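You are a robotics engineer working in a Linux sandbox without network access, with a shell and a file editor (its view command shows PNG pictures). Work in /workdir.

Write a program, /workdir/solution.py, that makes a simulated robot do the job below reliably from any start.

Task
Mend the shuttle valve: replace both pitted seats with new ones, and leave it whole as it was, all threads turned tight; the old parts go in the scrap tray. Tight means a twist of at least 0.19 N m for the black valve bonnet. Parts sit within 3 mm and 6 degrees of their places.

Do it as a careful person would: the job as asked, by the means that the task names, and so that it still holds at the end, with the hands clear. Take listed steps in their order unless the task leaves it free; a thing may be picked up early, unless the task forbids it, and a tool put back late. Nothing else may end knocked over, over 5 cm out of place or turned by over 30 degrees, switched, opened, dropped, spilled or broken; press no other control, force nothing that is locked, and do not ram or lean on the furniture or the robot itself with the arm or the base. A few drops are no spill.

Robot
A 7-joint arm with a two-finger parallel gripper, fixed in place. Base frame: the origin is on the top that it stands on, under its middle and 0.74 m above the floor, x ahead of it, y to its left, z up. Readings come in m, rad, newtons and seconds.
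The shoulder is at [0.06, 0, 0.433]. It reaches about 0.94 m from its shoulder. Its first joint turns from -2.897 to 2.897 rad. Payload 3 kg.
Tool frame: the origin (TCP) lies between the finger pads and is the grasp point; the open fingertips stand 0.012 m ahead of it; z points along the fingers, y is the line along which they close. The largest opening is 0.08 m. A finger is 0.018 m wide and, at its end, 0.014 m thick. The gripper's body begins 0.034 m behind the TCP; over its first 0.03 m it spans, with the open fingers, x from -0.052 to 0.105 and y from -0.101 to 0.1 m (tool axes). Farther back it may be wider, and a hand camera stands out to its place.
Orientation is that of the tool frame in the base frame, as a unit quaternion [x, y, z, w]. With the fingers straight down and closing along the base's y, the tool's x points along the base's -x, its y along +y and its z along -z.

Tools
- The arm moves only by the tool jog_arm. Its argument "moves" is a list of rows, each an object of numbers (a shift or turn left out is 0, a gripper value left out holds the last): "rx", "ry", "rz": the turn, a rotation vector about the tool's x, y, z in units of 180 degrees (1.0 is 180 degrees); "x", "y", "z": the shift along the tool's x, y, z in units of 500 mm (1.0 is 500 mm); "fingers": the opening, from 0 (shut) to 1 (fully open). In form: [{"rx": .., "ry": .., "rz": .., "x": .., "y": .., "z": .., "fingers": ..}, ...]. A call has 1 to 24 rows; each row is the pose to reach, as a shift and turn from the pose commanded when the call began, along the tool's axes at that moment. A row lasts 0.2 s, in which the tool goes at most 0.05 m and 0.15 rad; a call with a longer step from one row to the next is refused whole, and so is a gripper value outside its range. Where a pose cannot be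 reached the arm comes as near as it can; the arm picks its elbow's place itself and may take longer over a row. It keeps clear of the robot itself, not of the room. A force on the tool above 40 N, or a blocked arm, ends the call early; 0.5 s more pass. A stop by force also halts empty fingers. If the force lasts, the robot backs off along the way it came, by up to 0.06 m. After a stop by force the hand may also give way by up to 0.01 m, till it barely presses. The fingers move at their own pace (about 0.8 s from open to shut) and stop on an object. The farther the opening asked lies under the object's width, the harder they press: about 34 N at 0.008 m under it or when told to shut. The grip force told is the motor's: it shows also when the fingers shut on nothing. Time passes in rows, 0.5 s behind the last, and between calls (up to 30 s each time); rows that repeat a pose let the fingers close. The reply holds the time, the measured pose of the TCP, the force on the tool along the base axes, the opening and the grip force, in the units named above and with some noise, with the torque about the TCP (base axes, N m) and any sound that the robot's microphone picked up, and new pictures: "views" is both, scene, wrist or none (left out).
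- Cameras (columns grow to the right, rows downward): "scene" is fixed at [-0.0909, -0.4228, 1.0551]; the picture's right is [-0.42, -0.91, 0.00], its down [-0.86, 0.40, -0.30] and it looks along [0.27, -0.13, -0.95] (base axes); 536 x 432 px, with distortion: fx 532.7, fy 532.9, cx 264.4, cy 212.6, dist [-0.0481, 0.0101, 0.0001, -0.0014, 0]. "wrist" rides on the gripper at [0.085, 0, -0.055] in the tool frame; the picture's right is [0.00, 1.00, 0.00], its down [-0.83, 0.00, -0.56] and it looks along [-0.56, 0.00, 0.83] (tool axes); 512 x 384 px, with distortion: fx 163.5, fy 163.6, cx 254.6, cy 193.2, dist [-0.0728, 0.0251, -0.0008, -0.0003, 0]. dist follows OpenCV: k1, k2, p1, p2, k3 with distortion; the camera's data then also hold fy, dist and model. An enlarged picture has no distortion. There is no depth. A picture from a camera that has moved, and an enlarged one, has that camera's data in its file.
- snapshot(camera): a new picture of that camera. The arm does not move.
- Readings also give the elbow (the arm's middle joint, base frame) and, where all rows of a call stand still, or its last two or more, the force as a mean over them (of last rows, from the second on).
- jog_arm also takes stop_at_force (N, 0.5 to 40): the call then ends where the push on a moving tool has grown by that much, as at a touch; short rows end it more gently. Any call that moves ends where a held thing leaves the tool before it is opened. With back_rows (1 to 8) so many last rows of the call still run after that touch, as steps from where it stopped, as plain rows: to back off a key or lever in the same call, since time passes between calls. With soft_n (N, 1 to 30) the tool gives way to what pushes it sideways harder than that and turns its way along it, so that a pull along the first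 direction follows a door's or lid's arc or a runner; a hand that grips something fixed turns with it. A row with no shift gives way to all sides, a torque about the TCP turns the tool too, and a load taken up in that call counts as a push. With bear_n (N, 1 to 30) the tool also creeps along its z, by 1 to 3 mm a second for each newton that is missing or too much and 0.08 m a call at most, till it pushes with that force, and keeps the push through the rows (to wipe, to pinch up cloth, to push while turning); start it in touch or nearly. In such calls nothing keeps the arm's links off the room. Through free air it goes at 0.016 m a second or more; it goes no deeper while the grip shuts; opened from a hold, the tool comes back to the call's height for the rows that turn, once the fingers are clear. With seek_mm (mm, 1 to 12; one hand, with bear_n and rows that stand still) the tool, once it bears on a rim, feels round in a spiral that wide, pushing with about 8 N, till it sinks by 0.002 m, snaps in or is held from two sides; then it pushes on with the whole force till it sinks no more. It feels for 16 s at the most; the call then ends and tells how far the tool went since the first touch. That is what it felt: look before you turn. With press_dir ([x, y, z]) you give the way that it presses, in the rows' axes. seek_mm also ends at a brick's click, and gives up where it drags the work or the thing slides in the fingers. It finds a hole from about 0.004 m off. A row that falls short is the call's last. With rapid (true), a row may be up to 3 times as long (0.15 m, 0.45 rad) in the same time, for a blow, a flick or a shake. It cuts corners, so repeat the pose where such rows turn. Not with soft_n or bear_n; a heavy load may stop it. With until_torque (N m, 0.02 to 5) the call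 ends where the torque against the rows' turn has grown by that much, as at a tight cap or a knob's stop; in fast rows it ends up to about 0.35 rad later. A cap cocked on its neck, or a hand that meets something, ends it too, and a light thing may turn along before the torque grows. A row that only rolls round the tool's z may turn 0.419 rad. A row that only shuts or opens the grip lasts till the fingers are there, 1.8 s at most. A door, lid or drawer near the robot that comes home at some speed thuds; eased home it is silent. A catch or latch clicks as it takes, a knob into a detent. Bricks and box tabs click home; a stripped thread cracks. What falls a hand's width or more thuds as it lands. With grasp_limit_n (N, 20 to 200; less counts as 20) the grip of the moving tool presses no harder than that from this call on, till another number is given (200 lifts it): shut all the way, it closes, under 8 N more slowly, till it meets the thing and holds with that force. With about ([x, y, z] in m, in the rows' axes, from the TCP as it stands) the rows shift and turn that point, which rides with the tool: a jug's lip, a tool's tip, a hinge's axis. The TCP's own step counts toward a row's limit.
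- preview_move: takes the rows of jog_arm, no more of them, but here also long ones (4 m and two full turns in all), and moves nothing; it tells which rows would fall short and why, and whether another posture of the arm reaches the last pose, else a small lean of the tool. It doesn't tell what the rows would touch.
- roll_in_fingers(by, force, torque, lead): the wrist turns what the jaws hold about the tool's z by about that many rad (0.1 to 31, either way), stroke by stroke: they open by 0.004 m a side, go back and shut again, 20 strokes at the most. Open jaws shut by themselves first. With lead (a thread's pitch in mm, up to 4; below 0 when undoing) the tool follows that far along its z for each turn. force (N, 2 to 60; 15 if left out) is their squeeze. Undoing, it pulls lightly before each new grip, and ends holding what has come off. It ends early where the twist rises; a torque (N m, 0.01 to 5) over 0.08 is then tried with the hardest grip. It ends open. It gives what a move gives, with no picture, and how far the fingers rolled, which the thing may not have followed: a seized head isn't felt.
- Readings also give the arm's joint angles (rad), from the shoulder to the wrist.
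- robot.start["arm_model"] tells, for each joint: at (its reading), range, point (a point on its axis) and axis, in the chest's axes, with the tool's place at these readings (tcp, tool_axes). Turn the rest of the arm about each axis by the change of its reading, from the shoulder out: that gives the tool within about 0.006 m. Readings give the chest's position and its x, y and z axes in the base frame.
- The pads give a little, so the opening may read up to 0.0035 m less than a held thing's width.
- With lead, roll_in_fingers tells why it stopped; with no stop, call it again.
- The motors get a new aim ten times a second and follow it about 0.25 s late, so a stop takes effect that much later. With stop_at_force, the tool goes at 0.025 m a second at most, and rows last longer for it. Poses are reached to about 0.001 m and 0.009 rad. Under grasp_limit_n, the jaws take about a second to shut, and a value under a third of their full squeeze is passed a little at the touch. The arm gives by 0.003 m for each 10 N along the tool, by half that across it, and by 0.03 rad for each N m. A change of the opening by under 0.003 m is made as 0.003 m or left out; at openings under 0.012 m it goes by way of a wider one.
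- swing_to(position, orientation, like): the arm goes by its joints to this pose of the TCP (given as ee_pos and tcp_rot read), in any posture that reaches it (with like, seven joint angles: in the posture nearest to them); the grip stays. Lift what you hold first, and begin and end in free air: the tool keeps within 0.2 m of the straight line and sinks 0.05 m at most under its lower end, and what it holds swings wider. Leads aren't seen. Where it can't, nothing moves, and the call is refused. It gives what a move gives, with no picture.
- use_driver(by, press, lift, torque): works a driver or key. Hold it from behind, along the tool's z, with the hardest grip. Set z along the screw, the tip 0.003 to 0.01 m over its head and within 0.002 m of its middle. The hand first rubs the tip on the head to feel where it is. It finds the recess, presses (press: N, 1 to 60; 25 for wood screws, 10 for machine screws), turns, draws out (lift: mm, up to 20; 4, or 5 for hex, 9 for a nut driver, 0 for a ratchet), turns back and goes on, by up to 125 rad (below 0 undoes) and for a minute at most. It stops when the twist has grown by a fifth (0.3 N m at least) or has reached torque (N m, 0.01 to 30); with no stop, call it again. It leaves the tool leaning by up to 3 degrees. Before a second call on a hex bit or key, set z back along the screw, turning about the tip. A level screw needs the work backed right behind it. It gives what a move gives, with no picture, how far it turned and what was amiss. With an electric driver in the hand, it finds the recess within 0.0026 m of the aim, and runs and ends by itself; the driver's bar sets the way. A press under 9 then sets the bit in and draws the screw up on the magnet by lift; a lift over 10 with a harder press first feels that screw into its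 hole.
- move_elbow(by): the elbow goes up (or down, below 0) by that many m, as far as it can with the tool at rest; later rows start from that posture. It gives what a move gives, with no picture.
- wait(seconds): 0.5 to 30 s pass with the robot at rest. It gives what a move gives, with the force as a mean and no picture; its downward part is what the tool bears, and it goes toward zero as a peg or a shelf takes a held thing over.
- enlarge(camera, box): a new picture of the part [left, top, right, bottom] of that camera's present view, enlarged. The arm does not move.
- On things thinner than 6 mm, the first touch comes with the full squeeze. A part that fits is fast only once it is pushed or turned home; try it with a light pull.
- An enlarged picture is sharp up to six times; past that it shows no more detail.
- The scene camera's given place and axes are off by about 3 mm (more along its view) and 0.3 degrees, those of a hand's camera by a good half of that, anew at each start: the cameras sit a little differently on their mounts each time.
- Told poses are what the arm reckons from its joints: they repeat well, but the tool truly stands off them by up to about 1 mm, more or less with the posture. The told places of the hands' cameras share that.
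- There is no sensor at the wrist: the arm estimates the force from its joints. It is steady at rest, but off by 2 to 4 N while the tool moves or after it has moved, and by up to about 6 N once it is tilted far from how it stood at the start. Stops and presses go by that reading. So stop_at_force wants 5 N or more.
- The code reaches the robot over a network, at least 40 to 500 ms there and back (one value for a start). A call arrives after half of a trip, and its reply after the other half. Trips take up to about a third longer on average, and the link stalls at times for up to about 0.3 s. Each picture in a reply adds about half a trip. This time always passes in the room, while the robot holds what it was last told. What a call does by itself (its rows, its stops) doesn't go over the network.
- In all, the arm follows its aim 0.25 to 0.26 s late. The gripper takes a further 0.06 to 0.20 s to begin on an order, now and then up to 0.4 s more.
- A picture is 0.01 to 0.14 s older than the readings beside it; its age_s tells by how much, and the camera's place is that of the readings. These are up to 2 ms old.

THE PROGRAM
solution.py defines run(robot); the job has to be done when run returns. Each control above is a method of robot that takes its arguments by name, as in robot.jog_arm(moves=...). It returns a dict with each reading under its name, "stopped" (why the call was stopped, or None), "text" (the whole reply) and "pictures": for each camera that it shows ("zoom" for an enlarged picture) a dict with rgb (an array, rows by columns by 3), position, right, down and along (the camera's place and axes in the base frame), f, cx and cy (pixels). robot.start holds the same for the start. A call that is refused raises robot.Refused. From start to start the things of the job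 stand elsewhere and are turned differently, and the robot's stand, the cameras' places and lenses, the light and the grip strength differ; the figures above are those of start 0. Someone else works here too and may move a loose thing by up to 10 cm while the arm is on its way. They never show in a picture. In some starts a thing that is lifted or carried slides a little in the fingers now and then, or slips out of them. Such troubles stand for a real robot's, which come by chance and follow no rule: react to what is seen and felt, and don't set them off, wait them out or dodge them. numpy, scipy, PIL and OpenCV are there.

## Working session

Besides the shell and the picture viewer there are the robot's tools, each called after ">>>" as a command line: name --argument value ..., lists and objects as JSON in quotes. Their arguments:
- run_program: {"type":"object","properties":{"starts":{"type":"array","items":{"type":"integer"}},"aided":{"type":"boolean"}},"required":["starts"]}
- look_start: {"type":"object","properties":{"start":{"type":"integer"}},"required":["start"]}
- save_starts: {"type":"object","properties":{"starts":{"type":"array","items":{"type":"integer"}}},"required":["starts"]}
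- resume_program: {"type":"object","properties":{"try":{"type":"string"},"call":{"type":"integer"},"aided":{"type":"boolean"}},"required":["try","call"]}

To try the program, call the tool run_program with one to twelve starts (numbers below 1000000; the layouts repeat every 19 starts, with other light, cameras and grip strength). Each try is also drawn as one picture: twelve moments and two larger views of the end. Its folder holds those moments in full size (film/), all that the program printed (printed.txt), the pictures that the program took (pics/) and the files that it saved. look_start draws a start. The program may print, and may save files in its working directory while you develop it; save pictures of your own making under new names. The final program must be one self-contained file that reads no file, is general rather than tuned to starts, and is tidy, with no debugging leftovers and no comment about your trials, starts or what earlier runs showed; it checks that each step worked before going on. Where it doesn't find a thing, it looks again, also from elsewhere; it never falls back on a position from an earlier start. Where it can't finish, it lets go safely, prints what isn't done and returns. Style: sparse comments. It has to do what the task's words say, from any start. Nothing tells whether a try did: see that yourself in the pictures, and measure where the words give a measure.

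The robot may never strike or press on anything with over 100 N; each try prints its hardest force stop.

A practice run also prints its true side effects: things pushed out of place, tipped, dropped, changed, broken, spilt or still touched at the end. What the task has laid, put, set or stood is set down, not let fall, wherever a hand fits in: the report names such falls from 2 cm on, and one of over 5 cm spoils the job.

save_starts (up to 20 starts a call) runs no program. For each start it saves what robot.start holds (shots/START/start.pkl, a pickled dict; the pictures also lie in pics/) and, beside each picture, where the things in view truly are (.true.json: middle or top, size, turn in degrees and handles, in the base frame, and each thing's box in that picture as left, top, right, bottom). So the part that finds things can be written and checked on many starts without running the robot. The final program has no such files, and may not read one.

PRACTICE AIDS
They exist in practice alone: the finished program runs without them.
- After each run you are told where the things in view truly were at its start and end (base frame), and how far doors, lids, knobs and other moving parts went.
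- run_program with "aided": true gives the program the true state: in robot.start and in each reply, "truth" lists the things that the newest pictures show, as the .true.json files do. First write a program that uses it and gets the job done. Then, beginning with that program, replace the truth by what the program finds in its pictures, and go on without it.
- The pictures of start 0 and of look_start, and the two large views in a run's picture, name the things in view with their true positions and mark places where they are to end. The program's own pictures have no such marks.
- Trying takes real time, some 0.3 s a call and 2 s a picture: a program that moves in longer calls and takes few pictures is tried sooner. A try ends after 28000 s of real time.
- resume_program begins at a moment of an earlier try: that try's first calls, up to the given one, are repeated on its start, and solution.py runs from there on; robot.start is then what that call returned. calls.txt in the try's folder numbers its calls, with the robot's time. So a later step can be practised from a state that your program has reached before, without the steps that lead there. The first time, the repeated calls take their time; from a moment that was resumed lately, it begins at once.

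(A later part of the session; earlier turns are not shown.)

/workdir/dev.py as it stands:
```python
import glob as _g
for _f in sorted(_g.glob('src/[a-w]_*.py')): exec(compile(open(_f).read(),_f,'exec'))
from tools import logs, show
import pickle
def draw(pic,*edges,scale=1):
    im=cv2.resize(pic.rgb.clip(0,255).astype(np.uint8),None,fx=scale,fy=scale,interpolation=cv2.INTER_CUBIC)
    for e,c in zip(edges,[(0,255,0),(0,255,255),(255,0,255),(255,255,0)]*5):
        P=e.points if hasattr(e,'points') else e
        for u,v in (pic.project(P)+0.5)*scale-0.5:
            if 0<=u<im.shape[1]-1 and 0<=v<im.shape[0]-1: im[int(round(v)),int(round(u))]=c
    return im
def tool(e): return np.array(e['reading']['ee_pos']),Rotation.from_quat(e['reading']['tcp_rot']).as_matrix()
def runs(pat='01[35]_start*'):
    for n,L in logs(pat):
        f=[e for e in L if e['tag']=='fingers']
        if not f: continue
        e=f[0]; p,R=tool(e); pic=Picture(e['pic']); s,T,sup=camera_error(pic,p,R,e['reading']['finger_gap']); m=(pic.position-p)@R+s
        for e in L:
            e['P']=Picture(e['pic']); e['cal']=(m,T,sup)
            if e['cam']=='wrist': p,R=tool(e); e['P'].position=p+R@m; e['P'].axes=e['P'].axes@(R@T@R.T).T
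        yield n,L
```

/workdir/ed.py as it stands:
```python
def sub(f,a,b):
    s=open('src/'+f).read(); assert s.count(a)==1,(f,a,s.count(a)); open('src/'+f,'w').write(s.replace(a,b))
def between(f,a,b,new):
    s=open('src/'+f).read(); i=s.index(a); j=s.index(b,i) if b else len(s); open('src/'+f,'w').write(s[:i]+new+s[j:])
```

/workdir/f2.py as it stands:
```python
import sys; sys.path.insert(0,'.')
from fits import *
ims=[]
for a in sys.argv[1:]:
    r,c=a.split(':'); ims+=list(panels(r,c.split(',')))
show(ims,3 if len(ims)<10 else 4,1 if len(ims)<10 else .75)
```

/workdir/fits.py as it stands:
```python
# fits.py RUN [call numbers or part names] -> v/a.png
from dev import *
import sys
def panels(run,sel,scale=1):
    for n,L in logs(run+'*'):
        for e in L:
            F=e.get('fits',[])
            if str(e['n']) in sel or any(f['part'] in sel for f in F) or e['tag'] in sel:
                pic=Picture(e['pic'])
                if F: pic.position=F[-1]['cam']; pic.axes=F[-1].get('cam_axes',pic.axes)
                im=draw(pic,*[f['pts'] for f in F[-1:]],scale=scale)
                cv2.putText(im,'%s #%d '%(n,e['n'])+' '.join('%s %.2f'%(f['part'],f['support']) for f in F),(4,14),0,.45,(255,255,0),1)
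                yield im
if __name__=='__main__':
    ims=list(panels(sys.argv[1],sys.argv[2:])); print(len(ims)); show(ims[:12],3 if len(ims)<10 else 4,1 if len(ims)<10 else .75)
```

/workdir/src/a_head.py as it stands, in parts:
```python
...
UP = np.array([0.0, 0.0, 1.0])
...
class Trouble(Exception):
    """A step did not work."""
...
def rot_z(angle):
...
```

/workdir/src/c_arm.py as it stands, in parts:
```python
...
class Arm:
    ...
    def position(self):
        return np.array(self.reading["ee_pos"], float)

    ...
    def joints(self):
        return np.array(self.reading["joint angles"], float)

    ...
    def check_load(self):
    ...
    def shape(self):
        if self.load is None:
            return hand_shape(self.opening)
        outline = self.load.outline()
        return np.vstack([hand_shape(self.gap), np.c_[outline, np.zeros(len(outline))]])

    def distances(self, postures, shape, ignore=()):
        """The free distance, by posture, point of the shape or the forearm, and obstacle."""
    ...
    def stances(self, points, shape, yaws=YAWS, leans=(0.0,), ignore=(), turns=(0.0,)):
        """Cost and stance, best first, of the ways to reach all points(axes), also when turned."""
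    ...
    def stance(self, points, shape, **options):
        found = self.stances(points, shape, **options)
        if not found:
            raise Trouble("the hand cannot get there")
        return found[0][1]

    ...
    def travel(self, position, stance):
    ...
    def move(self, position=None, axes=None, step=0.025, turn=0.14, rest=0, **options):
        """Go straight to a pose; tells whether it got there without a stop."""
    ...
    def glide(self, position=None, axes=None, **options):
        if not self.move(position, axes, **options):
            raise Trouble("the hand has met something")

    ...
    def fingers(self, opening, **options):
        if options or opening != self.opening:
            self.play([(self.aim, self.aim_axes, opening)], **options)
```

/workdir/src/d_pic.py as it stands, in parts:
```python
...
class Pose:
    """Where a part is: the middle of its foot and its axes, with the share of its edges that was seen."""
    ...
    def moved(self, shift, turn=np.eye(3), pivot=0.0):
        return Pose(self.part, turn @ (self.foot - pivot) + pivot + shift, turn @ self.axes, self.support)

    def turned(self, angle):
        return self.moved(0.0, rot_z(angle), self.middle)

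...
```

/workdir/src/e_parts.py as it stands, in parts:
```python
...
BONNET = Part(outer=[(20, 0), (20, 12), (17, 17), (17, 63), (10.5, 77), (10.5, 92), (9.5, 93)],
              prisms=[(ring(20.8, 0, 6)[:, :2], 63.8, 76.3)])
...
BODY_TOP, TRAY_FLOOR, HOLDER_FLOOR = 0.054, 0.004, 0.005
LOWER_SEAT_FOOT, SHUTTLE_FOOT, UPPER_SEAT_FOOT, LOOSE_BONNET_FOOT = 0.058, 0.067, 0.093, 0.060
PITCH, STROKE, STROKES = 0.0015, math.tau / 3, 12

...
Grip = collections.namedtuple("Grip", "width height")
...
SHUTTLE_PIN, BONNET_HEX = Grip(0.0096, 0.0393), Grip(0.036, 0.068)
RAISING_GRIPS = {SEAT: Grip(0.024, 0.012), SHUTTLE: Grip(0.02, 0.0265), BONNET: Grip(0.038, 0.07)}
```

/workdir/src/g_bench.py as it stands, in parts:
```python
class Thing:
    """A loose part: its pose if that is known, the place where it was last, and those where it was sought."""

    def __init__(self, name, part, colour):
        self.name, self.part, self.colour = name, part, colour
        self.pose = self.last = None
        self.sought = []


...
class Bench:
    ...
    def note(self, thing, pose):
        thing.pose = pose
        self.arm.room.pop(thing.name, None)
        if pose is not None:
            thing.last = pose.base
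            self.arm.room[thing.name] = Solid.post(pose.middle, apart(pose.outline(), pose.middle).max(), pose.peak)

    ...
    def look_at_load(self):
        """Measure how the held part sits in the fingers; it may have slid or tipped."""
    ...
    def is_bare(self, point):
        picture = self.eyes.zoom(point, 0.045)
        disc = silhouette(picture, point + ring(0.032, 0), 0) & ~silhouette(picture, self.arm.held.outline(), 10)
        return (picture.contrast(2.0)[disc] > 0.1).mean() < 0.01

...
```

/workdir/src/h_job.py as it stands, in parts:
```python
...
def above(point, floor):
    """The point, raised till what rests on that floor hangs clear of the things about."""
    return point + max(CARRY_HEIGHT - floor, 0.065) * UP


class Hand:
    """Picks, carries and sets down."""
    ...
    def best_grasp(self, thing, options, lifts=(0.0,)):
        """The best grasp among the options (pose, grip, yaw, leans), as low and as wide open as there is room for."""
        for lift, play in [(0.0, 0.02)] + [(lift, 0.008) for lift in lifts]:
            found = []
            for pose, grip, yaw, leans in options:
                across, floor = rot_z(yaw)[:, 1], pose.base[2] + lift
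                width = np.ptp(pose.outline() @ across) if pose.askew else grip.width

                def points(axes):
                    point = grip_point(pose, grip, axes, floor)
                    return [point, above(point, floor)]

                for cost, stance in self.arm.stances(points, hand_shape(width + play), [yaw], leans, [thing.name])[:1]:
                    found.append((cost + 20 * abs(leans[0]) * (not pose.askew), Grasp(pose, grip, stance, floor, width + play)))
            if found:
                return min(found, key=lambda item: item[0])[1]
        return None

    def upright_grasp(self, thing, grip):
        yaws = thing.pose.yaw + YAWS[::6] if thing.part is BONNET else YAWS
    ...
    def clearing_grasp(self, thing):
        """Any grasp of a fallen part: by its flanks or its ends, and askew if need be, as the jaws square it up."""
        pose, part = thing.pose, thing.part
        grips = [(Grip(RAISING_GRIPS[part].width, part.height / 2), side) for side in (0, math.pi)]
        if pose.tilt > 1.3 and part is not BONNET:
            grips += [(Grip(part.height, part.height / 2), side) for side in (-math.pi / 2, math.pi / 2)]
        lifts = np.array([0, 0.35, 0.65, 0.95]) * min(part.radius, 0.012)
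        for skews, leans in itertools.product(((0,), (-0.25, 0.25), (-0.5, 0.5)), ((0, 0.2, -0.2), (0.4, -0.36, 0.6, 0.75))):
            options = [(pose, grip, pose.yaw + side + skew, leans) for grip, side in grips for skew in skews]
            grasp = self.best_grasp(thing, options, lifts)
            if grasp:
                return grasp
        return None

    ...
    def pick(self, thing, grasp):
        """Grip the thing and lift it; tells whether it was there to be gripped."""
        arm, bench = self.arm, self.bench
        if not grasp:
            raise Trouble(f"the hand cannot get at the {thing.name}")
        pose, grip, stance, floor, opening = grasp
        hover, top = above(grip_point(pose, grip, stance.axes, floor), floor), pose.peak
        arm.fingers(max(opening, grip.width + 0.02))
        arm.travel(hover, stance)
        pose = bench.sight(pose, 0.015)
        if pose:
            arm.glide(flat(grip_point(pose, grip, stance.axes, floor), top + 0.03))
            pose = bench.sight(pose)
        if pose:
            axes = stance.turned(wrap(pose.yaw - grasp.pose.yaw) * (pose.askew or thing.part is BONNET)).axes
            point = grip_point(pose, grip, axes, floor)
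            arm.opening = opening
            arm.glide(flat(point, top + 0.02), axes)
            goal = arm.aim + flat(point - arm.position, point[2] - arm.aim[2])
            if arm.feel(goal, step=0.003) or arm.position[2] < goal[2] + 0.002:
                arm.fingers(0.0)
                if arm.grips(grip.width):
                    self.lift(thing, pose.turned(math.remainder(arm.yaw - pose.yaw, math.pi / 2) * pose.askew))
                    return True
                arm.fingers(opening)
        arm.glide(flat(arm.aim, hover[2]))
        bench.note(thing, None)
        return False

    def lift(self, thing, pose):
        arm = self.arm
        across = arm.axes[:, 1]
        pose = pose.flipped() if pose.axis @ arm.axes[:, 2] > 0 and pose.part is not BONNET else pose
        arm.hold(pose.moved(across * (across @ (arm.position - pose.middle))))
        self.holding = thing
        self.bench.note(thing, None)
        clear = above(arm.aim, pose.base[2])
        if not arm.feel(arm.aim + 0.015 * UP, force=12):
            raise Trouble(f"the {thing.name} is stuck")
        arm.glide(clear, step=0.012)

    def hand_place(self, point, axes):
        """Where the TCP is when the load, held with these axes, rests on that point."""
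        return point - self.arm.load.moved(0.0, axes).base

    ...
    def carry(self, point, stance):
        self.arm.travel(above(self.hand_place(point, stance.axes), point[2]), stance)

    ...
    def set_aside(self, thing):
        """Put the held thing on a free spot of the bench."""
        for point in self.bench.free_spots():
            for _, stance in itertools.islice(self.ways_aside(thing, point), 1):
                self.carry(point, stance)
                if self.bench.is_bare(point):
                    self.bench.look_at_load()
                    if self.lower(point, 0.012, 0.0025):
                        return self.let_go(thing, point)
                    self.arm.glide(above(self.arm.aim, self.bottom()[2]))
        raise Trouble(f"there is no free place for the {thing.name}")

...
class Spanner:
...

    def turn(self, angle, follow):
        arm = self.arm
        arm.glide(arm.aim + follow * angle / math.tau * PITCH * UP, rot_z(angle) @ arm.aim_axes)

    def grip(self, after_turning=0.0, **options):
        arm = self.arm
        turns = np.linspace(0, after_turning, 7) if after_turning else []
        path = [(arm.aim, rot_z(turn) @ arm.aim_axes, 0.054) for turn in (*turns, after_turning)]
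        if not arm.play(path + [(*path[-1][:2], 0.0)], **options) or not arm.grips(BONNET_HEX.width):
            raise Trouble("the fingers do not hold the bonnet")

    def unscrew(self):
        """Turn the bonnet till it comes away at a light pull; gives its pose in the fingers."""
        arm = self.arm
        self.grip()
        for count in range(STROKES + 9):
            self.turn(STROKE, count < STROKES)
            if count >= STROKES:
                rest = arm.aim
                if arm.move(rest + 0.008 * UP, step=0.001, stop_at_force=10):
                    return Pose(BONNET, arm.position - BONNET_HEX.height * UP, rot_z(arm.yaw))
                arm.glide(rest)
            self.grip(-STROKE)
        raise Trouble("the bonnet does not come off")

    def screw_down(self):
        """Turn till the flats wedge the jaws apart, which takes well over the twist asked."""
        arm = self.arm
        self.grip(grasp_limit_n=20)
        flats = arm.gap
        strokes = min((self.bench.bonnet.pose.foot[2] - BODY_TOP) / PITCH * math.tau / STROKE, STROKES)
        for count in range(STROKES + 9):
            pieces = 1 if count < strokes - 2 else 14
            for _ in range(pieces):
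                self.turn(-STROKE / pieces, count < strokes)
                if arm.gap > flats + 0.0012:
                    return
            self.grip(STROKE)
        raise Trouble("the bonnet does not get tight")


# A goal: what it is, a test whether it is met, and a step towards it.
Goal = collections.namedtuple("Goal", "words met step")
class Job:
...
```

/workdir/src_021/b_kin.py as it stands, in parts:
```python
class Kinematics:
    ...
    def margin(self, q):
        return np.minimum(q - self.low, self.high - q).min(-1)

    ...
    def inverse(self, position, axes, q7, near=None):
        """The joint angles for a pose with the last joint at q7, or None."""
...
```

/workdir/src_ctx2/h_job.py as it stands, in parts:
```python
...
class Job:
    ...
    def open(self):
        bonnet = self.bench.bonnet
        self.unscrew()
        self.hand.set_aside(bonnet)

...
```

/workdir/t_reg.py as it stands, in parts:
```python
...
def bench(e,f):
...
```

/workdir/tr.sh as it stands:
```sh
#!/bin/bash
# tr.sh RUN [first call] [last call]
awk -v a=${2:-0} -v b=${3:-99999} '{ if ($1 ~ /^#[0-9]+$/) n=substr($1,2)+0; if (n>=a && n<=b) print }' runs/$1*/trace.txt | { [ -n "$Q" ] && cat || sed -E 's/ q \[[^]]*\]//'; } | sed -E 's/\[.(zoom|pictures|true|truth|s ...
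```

```bash
cd /workdir; export OMP_NUM_THREADS=1 OPENBLAS_NUM_THREADS=1; cat ed.py; cp -r src src_025; python - <<'E'
from ed import *
sub('e_parts.py','BONNET: Grip(0.038, 0.07)','BONNET: Grip(0.037, 0.07)')
sub('h_job.py','''        grips = [(Grip(RAISING_GRIPS[part].width, part.height / 2), side) for side in (0, math.pi)]
''','''        waist = Grip(2 * np.interp(part.height / 2, *part.outer.T[::-1]), part.height / 2)
        grips = [(waist, side) for side in (0, math.pi)]
''')
sub('h_job.py','''                self.carry(point, stance)
                if self.bench.is_bare(point):
                    self.bench.look_at_load()
''','''                self.carry(point, stance)
                self.bench.look_at_load()
                if self.bench.is_bare(point):
''')
between('h_job.py','    def turn(self, angle, follow):','    def grip(self, after','''    def turn(self, angle):
        """Turn the bonnet, and follow its thread as far as that goes."""
        arm, bonnet = self.arm, self.bench.bonnet
        height = bonnet.pose.foot[2]
        rise = (np.clip(height + angle / math.tau * PITCH, BODY_TOP, LOOSE_BONNET_FOOT) - height) * UP
        self.bench.note(bonnet, bonnet.pose.moved(rise).turned(angle))
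        arm.glide(arm.aim + rise, rot_z(angle) @ arm.aim_axes)

''')
between('h_job.py','    def unscrew(self):','# A goal:','''    def unscrew(self):
        """Turn the bonnet till it comes away at a light pull; gives its pose in the fingers."""
        arm = self.arm
        self.grip()
        for _ in range(MOST_STROKES):
            loose = self.bench.bonnet.pose.foot[2] > LOOSE_BONNET_FOOT - 0.0003
            self.turn(STROKE)
            if loose:
                rest, height = arm.aim, arm.position[2]
                if arm.move(rest + 0.004 * UP, step=0.001) and arm.position[2] > height + 0.0025:
                    return Pose(BONNET, arm.position - BONNET_HEX.height * UP, rot_z(arm.yaw))
                arm.glide(rest)
            self.grip(-STROKE)
        raise Trouble("the bonnet does not come off")

    def screw_down(self):
        """Turn till the flats wedge the jaws apart, which takes well over the twist asked."""
        arm = self.arm
        self.grip(grasp_limit_n=20)
        flats = arm.gap
        for _ in range(MOST_STROKES):
            pieces = 1 if self.bench.bonnet.pose.foot[2] > BODY_TOP + 0.0012 else 14
            for _ in range(pieces):
                self.turn(-STROKE / pieces)
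                if arm.gap > flats + 0.0012:
                    return
            self.grip(STROKE)
        raise Trouble("the bonnet does not get tight")


''')
sub('e_parts.py','PITCH, STROKE, STROKES = 0.0015, math.tau / 3, 12','PITCH, STROKE, MOST_STROKES = 0.0015, math.tau / 3, 21')
E
grep -n "STROKES" src/*.py; sed -n '/def turn(self, angle)/,/^# A goal/p' src/h_job.py | head -20; cat t_plan.py | head -80
```

```text
def sub(f,a,b):
    s=open('src/'+f).read(); assert s.count(a)==1,(f,a,s.count(a)); open('src/'+f,'w').write(s.replace(a,b))
def between(f,a,b,new):
    s=open('src/'+f).read(); i=s.index(a); j=s.index(b,i) if b else len(s); open('src/'+f,'w').write(s[:i]+new+s[j:])
src/e_parts.py:22:PITCH, STROKE, MOST_STROKES = 0.0015, math.tau / 3, 21
src/h_job.py:308:        for _ in range(MOST_STROKES):
src/h_job.py:324:        for _ in range(MOST_STROKES):
    def turn(self, angle):
        """Turn the bonnet, and follow its thread as far as that goes."""
        arm, bonnet = self.arm, self.bench.bonnet
        height = bonnet.pose.foot[2]
        rise = (np.clip(height + angle / math.tau * PITCH, BODY_TOP, LOOSE_BONNET_FOOT) - height) * UP
        self.bench.note(bonnet, bonnet.pose.moved(rise).turned(angle))
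        arm.glide(arm.aim + rise, rot_z(angle) @ arm.aim_axes)

    def grip(self, after_turning=0.0, **options):
        arm = self.arm
        turns = np.linspace(0, after_turning, 7) if after_turning else []
        path = [(arm.aim, rot_z(turn) @ arm.aim_axes, 0.054) for turn in (*turns, after_turning)]
        if not arm.play(path + [(*path[-1][:2], 0.0)], **options) or not arm.grips(BONNET_HEX.width):
            raise Trouble("the fingers do not hold the bonnet")

    def unscrew(self):
        """Turn the bonnet till it comes away at a light pull; gives its pose in the fingers."""
        arm = self.arm
        self.grip()
        for _ in range(MOST_STROKES):
from dev import *
import sys,time,multiprocessing as mp
A=pickle.load(open('layouts.pkl','rb'))
class Fake:
    class Refused(Exception): pass
    def __init__(s,k):
        s.start=pickle.load(open(f'shots/{k}/start.pkl','rb')); s.kin=Kinematics(s.start); s.r=dict(s.start,stopped=None,text=''); s.n=0; s.low=9; s.job=None; s.hits=[]
    def put(s,p,R,q): s.n+=1; s.r=dict(s.r,ee_pos=p,tcp_rot=Rotation.from_matrix(R).as_quat(),text='',**{'joint angles':q}); return s.r
    def wait(s,seconds): return s.r
    def swing_to(s,position,like,orientation): return s.put(np.array(position),Rotation.from_quat(orientation).as_matrix(),np.array(like))
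    def jog_arm(s,moves,**k):
        p0=np.array(s.r['ee_pos']); R0=Rotation.from_quat(s.r['tcp_rot']).as_matrix(); q=np.array(s.r['joint angles']); q70=q[6]
        for m in moves[::3]+moves[-1:]:
            rv=np.array([m['rx'],m['ry'],m['rz']])*math.pi; p=p0+R0@np.array([m['x'],m['y'],m['z']])*.5; R=R0@Rotation.from_rotvec(rv).as_matrix()
            c=[s.kin.inverse(p,R,q70+rv[2]+d,q) for d in(0,.15,-.15,.3,-.3)]; c=[x for x in c if x is not None]
            if not c: s.r=dict(s.r,text='out of reach'); return s.r
            q=c[0]
        s.r['finger_gap']=m['fingers']*.08 or s.width; return s.put(p,R,q)
def make(k):
    rb=Fake(k); job=Job(rb); b=job.bench; arm=job.arm
    T={t['name']:t for t in A[k]}; l=T['shuttle valve leaflet']; ly=math.radians(l['yaw']); t=T['scrap tray']; v=T['black valve bonnet']
    def grips(w): arm.width=rb.width=rb.r['finger_gap']=w; return True
    rb.width=.036; arm.grips=grips
    b.sight=lambda pose,reach=0:pose; b.look_at_load=lambda:None; b.is_bare=lambda p:True
    def survey():
        arm.room['leaflet']=Solid.level(.27); b.eyes.overview=lambda:None
        for _ in itertools.islice(b.overviews(None),2): pass
        face=(*unit(np.array([0,-LEAFLET_TOP[1],LEAFLET_TOP[0]])),0.005)
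        arm.room['leaflet']=Solid.box(flat(l['centre'])-rot_z(ly)@[0,0.0965,0],ly,(-.215,.215),(-.005,.198),.265,[face])
        b.note_valve(Pose(BODY,flat(v['centre']),rot_z(math.radians(v['yaw'])))); b.note(b.bonnet,Pose(BONNET,b.neck.foot,b.body.axes))
        for th,z in((b.old[0],.058),(b.shuttle,.067),(b.old[1],.093)): b.note(th,Pose(th.part,flat(b.neck.foot,z)))
        b.holder=b.note_fixture('holder',Pose(HOLDER,b.body.world(HOLDER_PLACE),b.body.axes))
        b.note_tray(Pose(TRAY,flat(t.get('centre',t.get('top'))),rot_z(math.radians(t['yaw']))))
        for th,s in zip(b.new,[s for s in A[k] if s['name']=='new seat']): b.note(th,Pose(SEAT,flat(s['centre'])))
        b.ground+=[b.body.foot,b.holder.foot,b.tray.foot,*(s.last for s in b.new)]
        for near in (b.body.foot,b.tray.foot,b.holder.foot): next(b.overviews(near))
    b.survey=survey
    def sd(): 
        sp=job.spanner; sp.grip(); sp.turn(-STROKE,0); sp.grip(STROKE); sp.turn(-STROKE,0)
    job.spanner.screw_down=sd
    job.log=[]; w=job.hand.withdraw
    def wd():
        e=sys.exc_info()[1]
        if not isinstance(e,Lost): job.log.append(f'{job.task}: {e}')
        w()
    job.hand.withdraw=wd
    return rb,job
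def trial(a):
    k,seed=a; rb,job=make(k); b=job.bench; rng=np.random.default_rng(seed); t0=time.time(); what=''
    if seed:
        victim=[b.new[0],b.shuttle,b.bonnet,b.old[1],b.new[1],b.shuttle][seed%6]; cnt=[0]; nth=2 if victim in(b.shuttle,b.bonnet) and seed%12>=6 else 1
        lift=job.hand.lift; drop={}
        def lf(thing,pose):
            lift(thing,pose)
            if thing is victim:
                cnt[0]+=1
                if cnt[0]==nth: job.arm.load=None; raise Lost(job.arm.position)
        job.hand.lift=lf
        def search(thing):
            nonlocal what
            while True:
                p=flat(thing.last)+flat(rng.normal(0,.06,2)); pose=resting(thing.part,p,rng.uniform(0,6.28),math.pi/2)
                if min(s.distance(pose.outline()).min() for n,s in job.arm.room.items() if n!='bench')>.002: break
            what=f'{thing.name} at {np.round(b.body.local(p)[:2],2)} r={apart(p,job.arm.kin.shoulder):.2f}'; b.note(thing,pose)
        b.search=search
    try: job.mend(); res='ok'
    except Trouble as e: res=f'FAIL {job.task}: {e}'
    return k,seed,res,what,rb.n,round(time.time()-t0),job.log
if __name__=='__main__':
    jobs=[(k,s) for k in range(19) for s in ([0] if len(sys.argv)<2 else [100*k*12+i for i in range(int(sys.argv[1]),int(sys.argv[2]))])]
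    with mp.Pool() as P: R=P.map(trial,jobs,1)
    for r in R:
        if r[2]!='ok' or r[-1]: print(*r[:-1],r[-1][:1] if r[2]=='ok' else '')
    print(sum(r[2]=='ok' for r in R),'of',len(R),'max time',max(r[5] for r in R))
```

```bash
cd /workdir; export OMP_NUM_THREADS=1 OPENBLAS_NUM_THREADS=1; python - <<'E'
from ed import *
sub('g_bench.py','''    """A loose part: its pose if that is known, the place where it was last, and those where it was sought."""''','''    """A loose part: its pose if known, its last place, the places where it was sought, and the grasps that failed."""''')
sub('g_bench.py','''        self.sought = []
''','''        self.sought, self.misses = [], 0
''')
sub('h_job.py','''                return min(found, key=lambda item: item[0])[1]
        return None

    def upright_grasp''','''                return sorted(found, key=lambda item: item[0])[thing.misses % len(found)][1]
        return None

    def upright_grasp''')
sub('h_job.py','''        if not grasp:
            raise Trouble(f"the hand''','''        if not grasp or thing.misses > 6:
            raise Trouble(f"the hand''')
sub('h_job.py','''        bench.note(thing, None)
        return False
''','''        bench.note(thing, None)
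        thing.misses += 1
        return False
''')
sub('h_job.py','''        self.holding = thing
''','''        self.holding, thing.misses = thing, 0
''')
s=open('t_plan.py').read().replace("sp.turn(-STROKE,0)","sp.turn(-STROKE)"); open('t_plan.py','w').write(s)
E
cat > src/x_inject.py <<'E'
import zlib
_PLAN={}
_VICTIMS=[('bonnet',1),('bonnet',2),('shuttle',1),('shuttle',2)]
_carry=Hand.carry
def _drop(self,tilt):
    arm=self.arm; rng=_PLAN['rng']; a=rng.uniform(0,6.28)
    for k in range(8):
        ax=Rotation.from_rotvec(tilt*rot_z(a+k*.8)[:,0]).as_matrix()@arm.aim_axes
        q=arm.kin.inverse(arm.aim,ax,arm.joints[6],arm.joints)
        if q is not None and arm.kin.margin(q)>.1 and arm.distances([q],arm.shape()).min()>.01: break
    else: ax=arm.aim_axes
    old=arm.aim_axes; arm.glide(None,ax); load,arm.load=arm.load,None
    arm.fingers(min(arm.gap+.02,.08)); arm.glide(None,old); arm.fingers(0.0); arm.load=load
    print('INJECT',self.holding.name,(arm.position*1e3).round().tolist(),'#',_SPY[0].n); arm.check_load()
def carry(self,point,stance):
    rng=_PLAN['rng']; name=self.holding.name; key=(name,1+(_PLAN['job'].task.startswith('fitting')))
    if key in _PLAN['drops']:
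        _PLAN['drops'].remove(key); share=rng.choice([0.0,rng.uniform(.2,.8),rng.uniform(.2,.8),1.0])
        arm=self.arm; a=arm.aim; b=above(self.hand_place(point,stance.axes),point[2]); p=a+share*(b-a)
        if share==1: _carry(self,point,stance)
        elif share:
            w=arm.stances(lambda axes:[p],arm.shape(),leans=(0,.3))
            if w: arm.travel(p,w[0][1])
        _drop(self,rng.uniform(.25,.5))
    _carry(self,point,stance)
Hand.carry=carry
_init=Job.__init__
def init(self,robot):
    _init(self,robot); rng=np.random.default_rng(zlib.crc32(np.ascontiguousarray(robot.start['pictures']['scene']['rgb']).tobytes()))
    _PLAN.update(rng=rng,job=self,drops=[('bonnet',int(rng.integers(1,3))),('shuttle',int(rng.integers(1,3)))])
Job.__init__=init
E
python t_plan.py; ./build.sh inject
```

```text
19 of 19 max time 17
```

>>> run_program --starts '[32,37]' --aided true

```text
start 32: the program ran to its end; ended at 666 s after 476 calls; force stops 0; side effects: none; picture: runs/026_start32/film.png
truly, at the start (base frame, m): new seat middle [0.323, -0.552, 0.011], turned 151.0 degrees; new seat middle [0.323, -0.366, 0.011], turned 147.0 degrees; black valve bonnet middle [0.152, -0.286, 0.099], turned 135.0 degrees; red bonnet cap middle [0.152, -0.286, 0.139], turned 135.0 degrees; scrap tray top [0.4, -0.725, 0.004], turned 159.0 degrees
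truly, at the end (base frame, m): new seat middle [0.323, -0.552, 0.011], turned 151.0 degrees; brass shuttle middle [0.072, -0.145, 0.01], turned 61.0 degrees; new seat middle [0.323, -0.366, 0.011], turned 147.0 degrees; black valve bonnet middle [0.34, -0.472, 0.044], turned -110.0 degrees; red bonnet cap middle [0.34, -0.472, 0.085], turned -110.0 degrees; pitted seat middle [0.152, -0.286, 0.069], turned 135.0 degrees; pitted seat middle [0.386, -0.691, 0.015], turned 104.0 degrees; scrap tray top [0.4, -0.725, 0.004], turned 159.0 degrees; shuttle valve leaflet middle [0.0, -0.58, 0.133], turned 154.0 degrees
INJECT shuttle [152.0, -286.0, 171.0] # 132
!! insert shuttle a part slipped out of the fingers # 132
found shuttle [151.0, -286.0, 79.0] tilt 28 # 163
found shuttle [150.0, -286.0, 78.0] tilt 25 # 228
found shuttle [138.0, -278.0, 108.0] tilt 46 # 251
!! pick shuttle the arm cannot follow # 259
found shuttle [152.0, -283.0, 78.0] tilt 28 # 293
found shuttle [138.0, -278.0, 108.0] tilt 45 # 316
found shuttle [150.0, -286.0, 78.0] tilt 27 # 336
found shuttle [138.0, -278.0, 107.0] tilt 49 # 359
found shuttle [142.0, -281.0, 104.0] tilt 45 # 384
found shuttle [138.0, -278.0, 108.0] tilt 48 # 409
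!! pick shuttle the hand cannot get at the shuttle # 409
found shuttle [150.0, -284.0, 80.0] tilt 28 # 455
!! pick shuttle the hand cannot get at the shuttle # 455
Not done, from taking the shuttle out on: the hand cannot get at the shuttle.

start 37: the program ran to its end; ended at 906 s after 445 calls; force stops 0; side effects: none; picture: runs/026_start37/film.png
truly, at the start (base frame, m): new seat middle [0.4, 0.52, 0.011], turned 31.0 degrees; new seat middle [0.197, 0.761, 0.011], turned 106.0 degrees; black valve bonnet middle [0.195, 0.36, 0.099], turned -90.0 degrees; red bonnet cap middle [0.195, 0.36, 0.139], turned -90.0 degrees; scrap tray top [0.058, 0.604, 0.004], turned 139.0 degrees; shuttle valve leaflet middle [0.589, 0.593, 0.133], turned -102.0 degrees
truly, at the end (base frame, m): black valve bonnet middle [0.195, 0.36, 0.099], turned -160.0 degrees; red bonnet cap middle [0.195, 0.36, 0.139], turned -160.0 degrees; pitted seat middle [0.087, 0.585, 0.015], turned -21.0 degrees; pitted seat middle [0.032, 0.631, 0.015], turned -59.0 degrees; scrap tray top [0.058, 0.608, 0.004], turned 140.0 degrees; scrap tray middle [0.058, 0.608, 0.014], turned 140.0 degrees
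INJECT shuttle [194.0, 360.0, 171.0] # 124
!! insert shuttle a part slipped out of the fingers # 124
found shuttle [200.0, 355.0, 78.0] tilt 24 # 140
found shuttle [146.0, 584.0, 10.0] tilt 90 # 173
found shuttle [309.0, 553.0, 10.0] tilt 90 # 253
INJECT bonnet [136.0, 375.0, 187.0] # 319
!! insert bonnet a part slipped out of the fingers # 319
found bonnet [123.0, 369.0, 46.0] tilt 0 # 329
The valve is mended.
```

```bash
cd /workdir; export OMP_NUM_THREADS=1 OPENBLAS_NUM_THREADS=1; ./tr.sh 026_start32 132 175 | grep -v "ANY" | cut -c1-130; python f2.py 026_start32:137,138,163,251 026_start37:140,173
```

```text
 #132 jog_a [0.1519,-0.2859,0.1706] F [0.9,-1.3,0.2] g 0.0  
!! insert a part slipped out of the fingers
== withdraw
 #133 jog_a [0.1522,-0.2855,0.1995] F [0.7,-0.7,-0.4] g 0.0  
== doubt 
== search shuttle
 #134 jog_a [0.1522,-0.2856,0.1994] F [0.8,-0.7,-0.4] g 0.08  
 #135 swing [0.1824,-0.3807,0.3401] F [-0.1,-1.3,1.6] g 0.08  
 #136 wait [0.1823,-0.3807,0.3401] F [0.0,-1.3,1.5] g 0.08  
 match SHUTTLE sup 0.48 foot [140.6,-284.3,59.0] d [0.1,0.1,0.8] tilt 17.4 yaw -11.7 g/b 1.48 
 #139 swing [0.0955,-0.3885,0.2719] F [0.7,0.4,2.6] g 0.08  
 REFUSED swing_to it found no way there; nothing moved
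 #140 jog_a [0.0957,-0.3761,0.2487] F [1.7,0.8,-0.4] g 0.08  
 #141 jog_a [0.1053,-0.3557,0.2234] F [1.2,-1.2,0.3] g 0.08  
 #142 jog_a [0.1226,-0.3256,0.199] F [1.5,-0.2,1.9] g 0.08  
 #143 jog_a [0.1465,-0.2853,0.1774] F [0.5,-1.5,1.6] g 0.08  
 #144 wait [0.1465,-0.2855,0.1776] F [0.6,-1.6,1.6] g 0.08  
 match SHUTTLE sup 0.33 foot [157.9,-288.3,63.1] d [0.0,2.0,2.0] tilt 27.1 yaw 153.4 g/b 1.57 
 #146 swing [0.1741,-0.3384,0.2387] F [-1.5,0.4,-1.4] g 0.08  
 #147 swing [0.1827,-0.3806,0.3403] F [0.2,0.0,-2.3] g 0.08  
 #148 wait [0.1828,-0.3806,0.34] F [0.3,-0.1,-2.3] g 0.08  
 match SHUTTLE sup 0.34 foot [148.5,-293.0,58.4] d [0.4,-0.4,-0.0] tilt 0.0 yaw -0.0 g/b 1.33 
 match SHUTTLE sup 0.65 foot [87.2,-153.3,8.0] d [-0.2,1.0,-1.7] tilt 89.0 yaw 151.0 g/b 1.71 
 #152 swing [0.1732,-0.3525,0.4] F [1.2,-1.1,-2.3] g 0.08  
 #153 swing [0.1784,-0.2021,0.199] F [1.9,-0.4,0.1] g 0.08  
 #154 swing [0.0702,-0.1452,0.13] F [0.9,-0.3,2.6] g 0.08  
 #155 wait [0.0703,-0.1451,0.1299] F [1.2,-0.4,2.6] g 0.08  
 match SHUTTLE sup 0.28 foot [89.0,-153.4,8.8] d [-0.1,-0.1,-0.9] tilt 89.4 yaw 150.4 g/b 0.93 
 #157 swing [0.0823,-0.2323,0.1615] F [2.2,-0.4,1.4] g 0.08  
 REFUSED swing_to it found no way there; nothing moved
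 #158 jog_a [0.0933,-0.2543,0.1662] F [0.5,0.8,0.4] g 0.08  
 #159 jog_a [0.1089,-0.2724,0.1707] F [1.2,0.1,-0.9] g 0.08  
 #160 jog_a [0.1277,-0.2858,0.1748] F [-1.0,-2.1,2.0] g 0.08  
 #161 jog_a [0.1487,-0.293,0.178] F [-0.6,-0.2,1.9] g 0.08  
 #162 wait [0.1486,-0.2931,0.1779] F [-0.6,-0.5,2.0] g 0.08  
 match SHUTTLE sup 0.34 foot [160.5,-286.0,61.2] d [-0.1,-0.2,0.2] tilt 28.0 yaw 179.8 g/b 1.58 
== pick shuttle 
 #164 jog_a [0.1486,-0.2931,0.1779] F [-0.7,-0.3,2.0] g 0.04  
 #165 swing [0.151,-0.3155,0.1767] F [-0.3,-0.8,0.6] g 0.04  
 #166 swing [0.1513,-0.286,0.1435] F [0.4,-3.2,0.6] g 0.04  
 #167 wait [0.1512,-0.286,0.1434] F [0.3,-3.1,0.5] g 0.04  
 match SHUTTLE sup 0.30 foot [159.0,-288.8,61.2] d [-1.5,-1.0,-0.0] tilt 28.4 yaw 169.1 g/b 1.56 
 #169 jog_a [0.1512,-0.286,0.1434] F [0.4,-3.3,0.6] g 0.04  
== search shuttle
 #170 jog_a [0.1512,-0.286,0.1434] F [0.7,-2.6,0.8] g 0.08  
 #171 swing [0.2526,-0.336,0.2128] F [2.8,1.3,0.3] g 0.08  
 #172 swing [0.1813,-0.3817,0.3398] F [1.3,1.0,0.5] g 0.08  
 #173 wait [0.1815,-0.3816,0.3395] F [1.2,1.0,0.6] g 0.08  
 match SHUTTLE sup 0.45 foot [158.1,-277.2,58.8] d [3.3,-1.6,0.2] tilt 17.6 yaw -125.6 g/b 1.49 
 match SHUTTLE sup 0.27 foot [192.0,-324.2,0.0] d [0.1,-0.3,0.0] tilt 0.0 yaw -0.8 g/b 1.02 
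 match SHUTTLE sup 0.38 foot [90.6,-262.3,6.8] d [-0.2,0.4,-0.0] tilt 77.4 yaw 47.4 g/b 0.93 
 match SHUTTLE sup 0.60 foot [87.5,-152.3,8.4] d [-0.4,0.5,-1.3] tilt 89.2 yaw 150.3 g/b 1.79 
```

View /workdir/v/a.png

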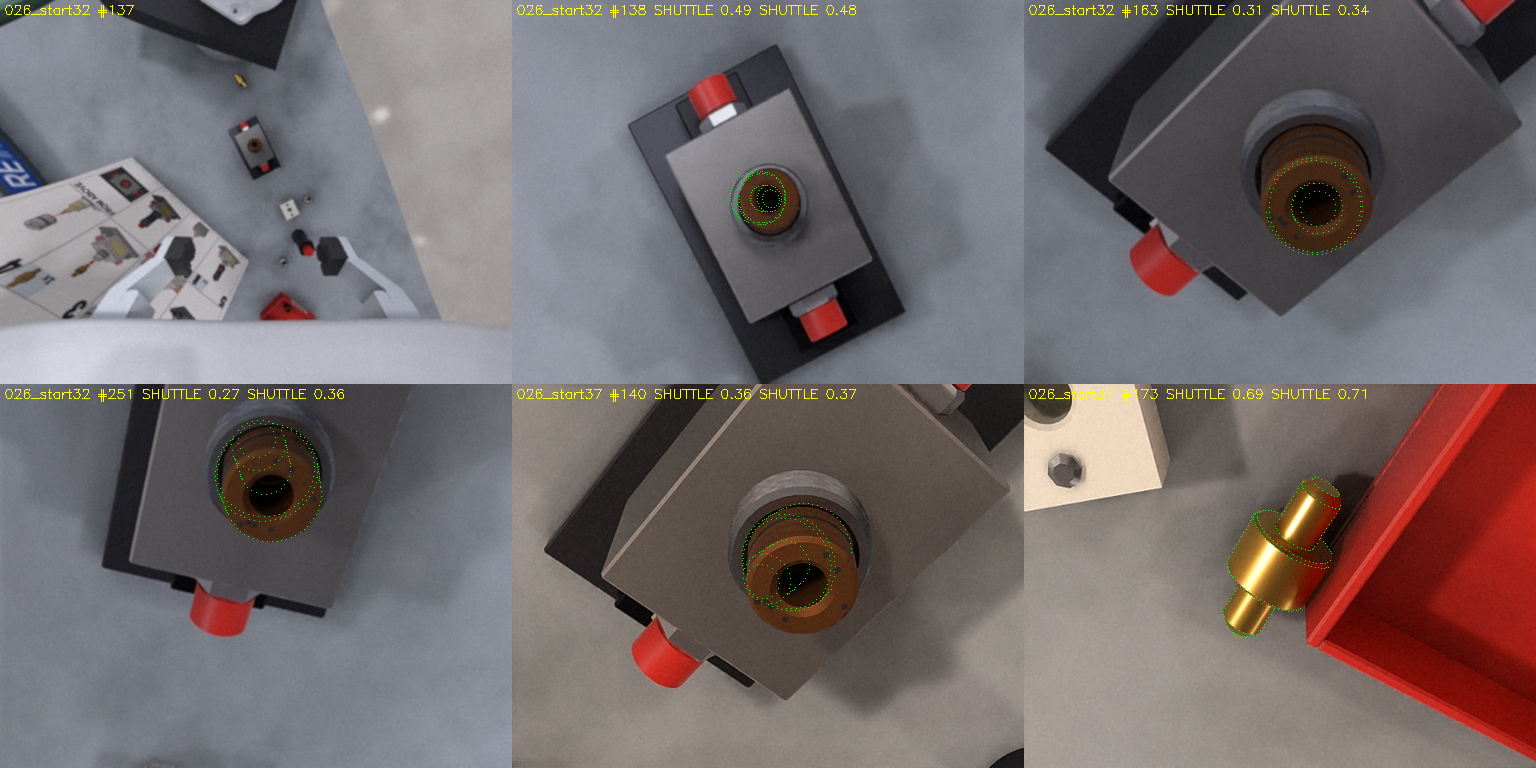

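```bash
cd /workdir; ./tr.sh 026_start37 173 300 | grep -v "ANY" | awk '/^== pick old lower/{s=1} /^== pick shuttle/{s=0} !s' | cut -c1-125 | head -90; cat t_reg.py
```

```text
 #174 jog_a [0.147,0.5834,0.13] F [-0.1,0.1,1.5] g 0.0437  
 #175 swing [0.195,0.3592,0.1455] F [-0.2,-0.1,0.1] g 0.0437  
 #176 wait [0.1948,0.3595,0.1455] F [-0.3,-0.2,0.0] g 0.0437  
 match SEAT sup 0.79 foot [194.9,359.9,57.9] d [0.3,0.5,-0.1] tilt 0.0 yaw -0.0 g/b 1.71 
 #178 jog_a [0.1949,0.3601,0.1099] F [-0.2,-0.2,1.3] g 0.0437  
 match SEAT sup 0.75 foot [194.8,360.1,57.4] d [-0.0,0.2,-0.4] tilt 0.0 yaw -0.0 g/b 1.73 
 #180 jog_a [0.1948,0.3598,0.1002] F [0.4,-0.2,1.9] g 0.0437  
 #181 jog_a [0.1951,0.3604,0.08] F [0.1,0.9,1.1] g 0.0437  
 #182 jog_a [0.1951,0.3604,0.08] F [0.1,0.7,1.0] g 0.0226  
 #183 jog_a [0.1949,0.3601,0.0949] F [0.2,0.2,0.5] g 0.0226  
 #184 jog_a [0.1949,0.3601,0.145] F [1.6,0.7,-0.6] g 0.0226  
== discard old lower seat
 #185 swing [0.0847,0.5805,0.1322] F [1.1,1.0,-0.5] g 0.0226  
 #186 wait [0.0848,0.5806,0.1323] F [1.2,1.1,-0.6] g 0.0226  
 match SEAT sup 0.81 foot [85.3,580.2,109.5] d [0.2,-0.2,4.7] tilt 0.1 yaw 68.5 g/b 1.79 
 match SEAT sup 0.82 foot [85.4,580.1,109.5] d [0.1,-0.1,0.1] tilt 0.2 yaw 68.5 g/b 1.79 
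 match TRAY sup 0.47 foot [58.7,603.8,0.0] d [0.6,0.1,-0.0] tilt 0.0 yaw 139.0 g/b 1.29 
== lower  
 #189 jog_a [0.0856,0.58,0.0585] F [0.0,1.4,1.0] g 0.0226  
 #190 jog_a [0.0853,0.5803,0.0294] F [0.4,1.6,1.3] g 0.0226  
 #191 jog_a [0.0854,0.5804,0.0272] F [0.1,1.8,1.9] g 0.0226  
== let_go old lower seat 
 #192 jog_a [0.0855,0.5805,0.0273] F [0.2,1.7,2.4] g 0.0374  
 #193 jog_a [0.0853,0.5805,0.0608] F [0.6,0.6,-0.1] g 0.0374  
 match SEAT sup 0.75 foot [86.1,579.9,3.5] d [0.2,-0.3,-0.5] tilt 0.0 yaw 68.5 g/b 1.83 
 #195 jog_a [0.0852,0.5805,0.1323] F [0.3,0.5,0.1] g 0.0374  
== pick new lower seat 
 #196 jog_a [0.0852,0.5807,0.1321] F [0.2,0.3,0.4] g 0.0437  
 #197 swing [0.3997,0.5198,0.1322] F [-0.3,0.5,1.7] g 0.0437  
 #198 wait [0.3995,0.52,0.1323] F [-0.3,0.5,1.6] g 0.0437  
 match SEAT sup 0.81 foot [399.7,519.4,-0.2] d [0.1,-0.6,-0.2] tilt 0.0 yaw -0.0 g/b 1.06 
 #200 jog_a [0.3996,0.5197,0.0523] F [2.0,1.0,1.7] g 0.0437  
 match SEAT sup 0.79 foot [399.9,520.0,-0.6] d [0.2,0.5,-0.4] tilt 0.0 yaw -0.0 g/b 1.05 
 #202 jog_a [0.3996,0.5196,0.0414] F [-0.4,1.0,1.0] g 0.0437  
 #203 jog_a [0.3997,0.5203,0.0218] F [0.0,0.1,2.0] g 0.0437  
 #204 jog_a [0.3996,0.5203,0.0219] F [-0.1,0.3,2.1] g 0.0226  
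 #205 jog_a [0.3997,0.5199,0.0365] F [0.6,0.8,0.1] g 0.0226  
 #206 jog_a [0.4002,0.5198,0.132] F [0.0,-0.1,0.0] g 0.0226  
== insert new lower seat 
 #207 swing [0.195,0.3594,0.1454] F [0.0,0.7,1.5] g 0.0226  
 #208 wait [0.195,0.3592,0.1454] F [-0.1,0.5,1.6] g 0.0226  
 #209 jog_a [0.1946,0.3598,0.1184] F [1.2,0.4,0.9] g 0.0226  
 match SEAT sup 0.78 foot [194.7,359.9,95.7] d [0.0,-0.2,4.7] tilt 0.1 yaw 79.7 g/b 1.05 
 match SEAT sup 0.78 foot [194.7,359.9,95.6] d [0.0,0.0,-0.0] tilt 0.1 yaw 79.7 g/b 1.05 
 match NECK sup 0.65 foot [194.5,359.5,53.7] d [-0.3,-0.2,0.0] tilt 0.0 yaw -90.0 g/b 1.03 
== lower  
 #212 jog_a [0.1939,0.3594,0.0976] F [0.2,-0.1,0.2] g 0.0226  
 #213 jog_a [0.1949,0.3596,0.0825] F [1.0,0.9,0.9] g 0.0226  
 #214 jog_a [0.1947,0.3597,0.0801] F [1.5,0.2,1.3] g 0.0226  
== let_go new lower seat 
 #215 jog_a [0.1947,0.3597,0.0801] F [1.4,0.4,1.3] g 0.0374  
 #216 jog_a [0.1946,0.3593,0.1149] F [0.3,0.5,0.4] g 0.0374  
 match SEAT sup 0.73 foot [194.9,359.8,57.8] d [0.4,0.3,-0.2] tilt 0.0 yaw 79.7 g/b 1.06 
 #218 jog_a [0.1945,0.3587,0.1446] F [0.9,-0.8,1.0] g 0.0374  
== pick shuttle 
 #219 jog_a [0.1945,0.3586,0.1444] F [0.8,-0.6,0.9] g 0.0597  
 #220 swing [0.2579,0.5029,0.2961] F [0.5,-1.0,0.1] g 0.0597  
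 #221 swing [0.145,0.5731,0.5309] F [0.0,1.7,0.4] g 0.0597  
 #222 swing [0.1462,0.5843,0.1257] F [-0.7,0.3,0.8] g 0.0597  
 #223 wait [0.1462,0.5841,0.1256] F [-0.7,0.3,0.8] g 0.0597  
 match SHUTTLE sup 0.68 foot [160.4,598.0,8.7] d [0.6,-0.8,-1.0] tilt 89.2 yaw -132.5 g/b 1.56 
 #225 jog_a [0.1472,0.5837,0.0494] F [0.3,0.3,0.3] g 0.0597  
 match SHUTTLE sup 0.40 foot [158.1,599.8,10.8] d [-2.0,1.5,1.9] tilt 89.8 yaw -131.3 g/b 1.36 
 #227 jog_a [0.1454,0.5848,0.0398] F [0.3,-0.1,0.2] g 0.0476  
 #228 jog_a [0.1446,0.5846,0.0259] F [0.6,-0.2,0.4] g 0.0476 stopped in row 7: the force on the tool changed by as much a 
 #229 jog_a [0.1451,0.5854,0.0288] F [1.0,-0.4,-0.5] g 0.0476  
 #230 jog_a [0.1453,0.5856,0.0238] F [1.9,-0.7,3.9] g 0.0476  
 #231 jog_a [0.1445,0.5857,0.0239] F [1.4,-0.3,5.3] g 0.0378  
 #232 jog_a [0.1452,0.5848,0.0363] F [0.5,0.7,0.0] g 0.0378  
 #233 jog_a [0.145,0.5853,0.1308] F [0.6,1.1,-0.1] g 0.0378  
== set_aside shuttle
 #234 swing [0.3317,0.5604,0.1925] F [0.1,-0.5,0.8] g 0.0378  
 #235 swing [0.3318,0.5611,0.1328] F [0.2,0.3,0.8] g 0.0378  
 #236 wait [0.3317,0.5608,0.1324] F [0.2,0.5,0.6] g 0.0378  
 match SHUTTLE sup 0.69 foot [324.6,578.9,117.0] d [1.1,0.2,2.5] tilt 90.0 yaw -70.0 g/b 2.23 
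 match SHUTTLE sup 0.68 foot [324.6,578.9,117.0] d [0.0,0.0,-0.0] tilt 90.0 yaw -70.0 g/b 2.23 
== is_bare 
 -> True
== lower   
 #239 jog_a [0.3306,0.5596,0.0454] F [-0.2,0.7,0.5] g 0.0378  
 #240 jog_a [0.3297,0.5606,0.0268] F [0.4,0.5,1.1] g 0.0378  
 #241 jog_a [0.33,0.5604,0.0248] F [0.4,0.0,1.5] g 0.0378  
== let_go shuttle 
 #242 jog_a [0.33,0.5605,0.0248] F [0.4,0.1,2.0] g 0.0526  
 #243 jog_a [0.3302,0.5605,0.0549] F [-0.2,0.4,0.3] g 0.0526  
 match SHUTTLE sup 0.23 foot [310.9,573.5,9.9] d [-12.9,-5.1,0.9] tilt 87.3 yaw -71.5 g/b 1.07 
 #245 jog_a [0.3301,0.5607,0.1297] F [0.4,0.4,1.0] g 0.0526  
== search shuttle
 #246 jog_a [0.3301,0.5607,0.1296] F [0.4,0.4,0.9] g 0.08  
 #247 swing [0.3291,0.558,0.3399] F [0.3,-0.6,-0.4] g 0.08  
# replay logged looks through the present Bench code:  t_reg.py PATTERN [sight|load|ident]
from dev import *
import dev,sys,types,time,multiprocessing as mp
P={k:v for k,v in globals().items() if isinstance(v,Part)}
W={'SEAT':'seat','SHUTTLE':'shuttle','BONNET':'valve bonnet'}
def bench(e,f):
    pic=Picture(e['pic']); pic.position=f['cam']; pic.axes=f['cam_axes']; p,R=tool(e)
    arm=types.SimpleNamespace(position=p,axes=R,gap=e['reading']['finger_gap'],load=None)
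    eyes=Eyes.__new__(Eyes); eyes.arm=arm; eyes.zoom=lambda *a:pic
    b=Bench.__new__(Bench); b.arm,b.eyes=arm,eyes
    S=[Pose(P[a],x,y) if a else eyes.fingers() for a,x,y in f['screens']]; b.screens=lambda pose:S
    far=lambda part:next((s for s in S if s.part is part),Pose(part,[9,9,0]))
    b.body,b.holder,b.tray,b.neck=far(BODY),far(HOLDER),far(TRAY),far(NECK)
    b.things=[types.SimpleNamespace(pose=s,part=s.part) for s in S if s.part in(SEAT,SHUTTLE,BONNET)]
    return b,pic
def one(a):
    n,e=a; F=e['fits']; f=F[0]; b,pic=bench(e,f); part=P[f['part']]; g=Pose(part,*f['guess']); old=Pose(part,F[-1]['foot'],F[-1]['axes']); t0=time.time()
    tag=n+':%d'%e['n']
    if f['n']>30:
        T=e['truth'] or []; res=[]
        for col in {'SEAT':('grey','brown'),'SHUTTLE':('brown',),'BONNET':('black and red',)}[f['part']][:1]:
            cn=colour_name; got=[]
            dev.colour_name=lambda p,q:(got.append(cn(p,q)),col)[1]
            pose=b.identify(types.SimpleNamespace(part=part,colour=col),g.base,f['reach']); dev.colour_name=cn
        C=[np.array(t['centre']) for t in T if W[f['part']] in t['name'] and 'centre' in t]
        near=min([np.linalg.norm(c-g.middle) for c in C] or [9])<f['reach']+.005
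        if pose is None: return 'ident',f['part'],'miss' if near else 'none',0,'',tag,time.time()-t0
        d=min([np.linalg.norm(c-pose.middle) for c in C] or [9])
        return 'ident',f['part'],'true' if d<.007 else 'false',pose.support,got[0],tag,time.time()-t0
    if np.ndim(f['reach']) or len(F)==2:
        got=[]; b.arm.held=g if np.ndim(f['reach']) else g.moved(.005*UP); b.arm.hold=got.append; b.look_at_load(); new=got[0] if got else None; kind='load'
    else: new=b.settle(pic,g,f['reach']); kind='sight'
    return kind,f['part'],new.support if new else 0,old.support or F[-1]['support'],np.linalg.norm(new.middle-old.middle)*1e3 if new else 99,tag,time.time()-t0
if __name__=='__main__':
    want=sys.argv[2] if len(sys.argv)>2 else 'all'; step=int(sys.argv[3]) if len(sys.argv)>3 else 1
    R=[]
    with mp.Pool(2) as p:
        for n,L in logs(sys.argv[1]):
            R+=p.map(one,[(n,e) for e in L if e.get('fits') and (want=='all' or (want=='ident')==(e['fits'][0]['n']>30))][::step],2); del L
    G=collections.defaultdict(list)
    for r in R: G[r[:3] if r[0]=='ident' else r[:2]].append(r)
    for k,v in sorted(G.items()):
        tm='t %.1f'%np.mean([r[-1] for r in v])
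        if k[0]=='ident':
            v=sorted((r for r in v if r[4]!='other'),key=lambda r:r[3]*(1 if k[2]=='true' else -1)); print(*k,len(v),tm,[('%.2f'%r[3],r[4][:5],r[5][4:]) for r in v[:5]] if k[2]!='none' else '')
        else: print(*k,len(v),tm,'dsup %.2f'%np.median([r[2]-r[3] for r in v]),'low',[('%.2f'%r[2],r[5][4:]) for r in sorted(v,key=lambda r:r[2])[:3]],'moved',[('%.1f'%r[4],r[5][4:]) for r in sorted(v,key=lambda r:-r[4])[:3]])
```

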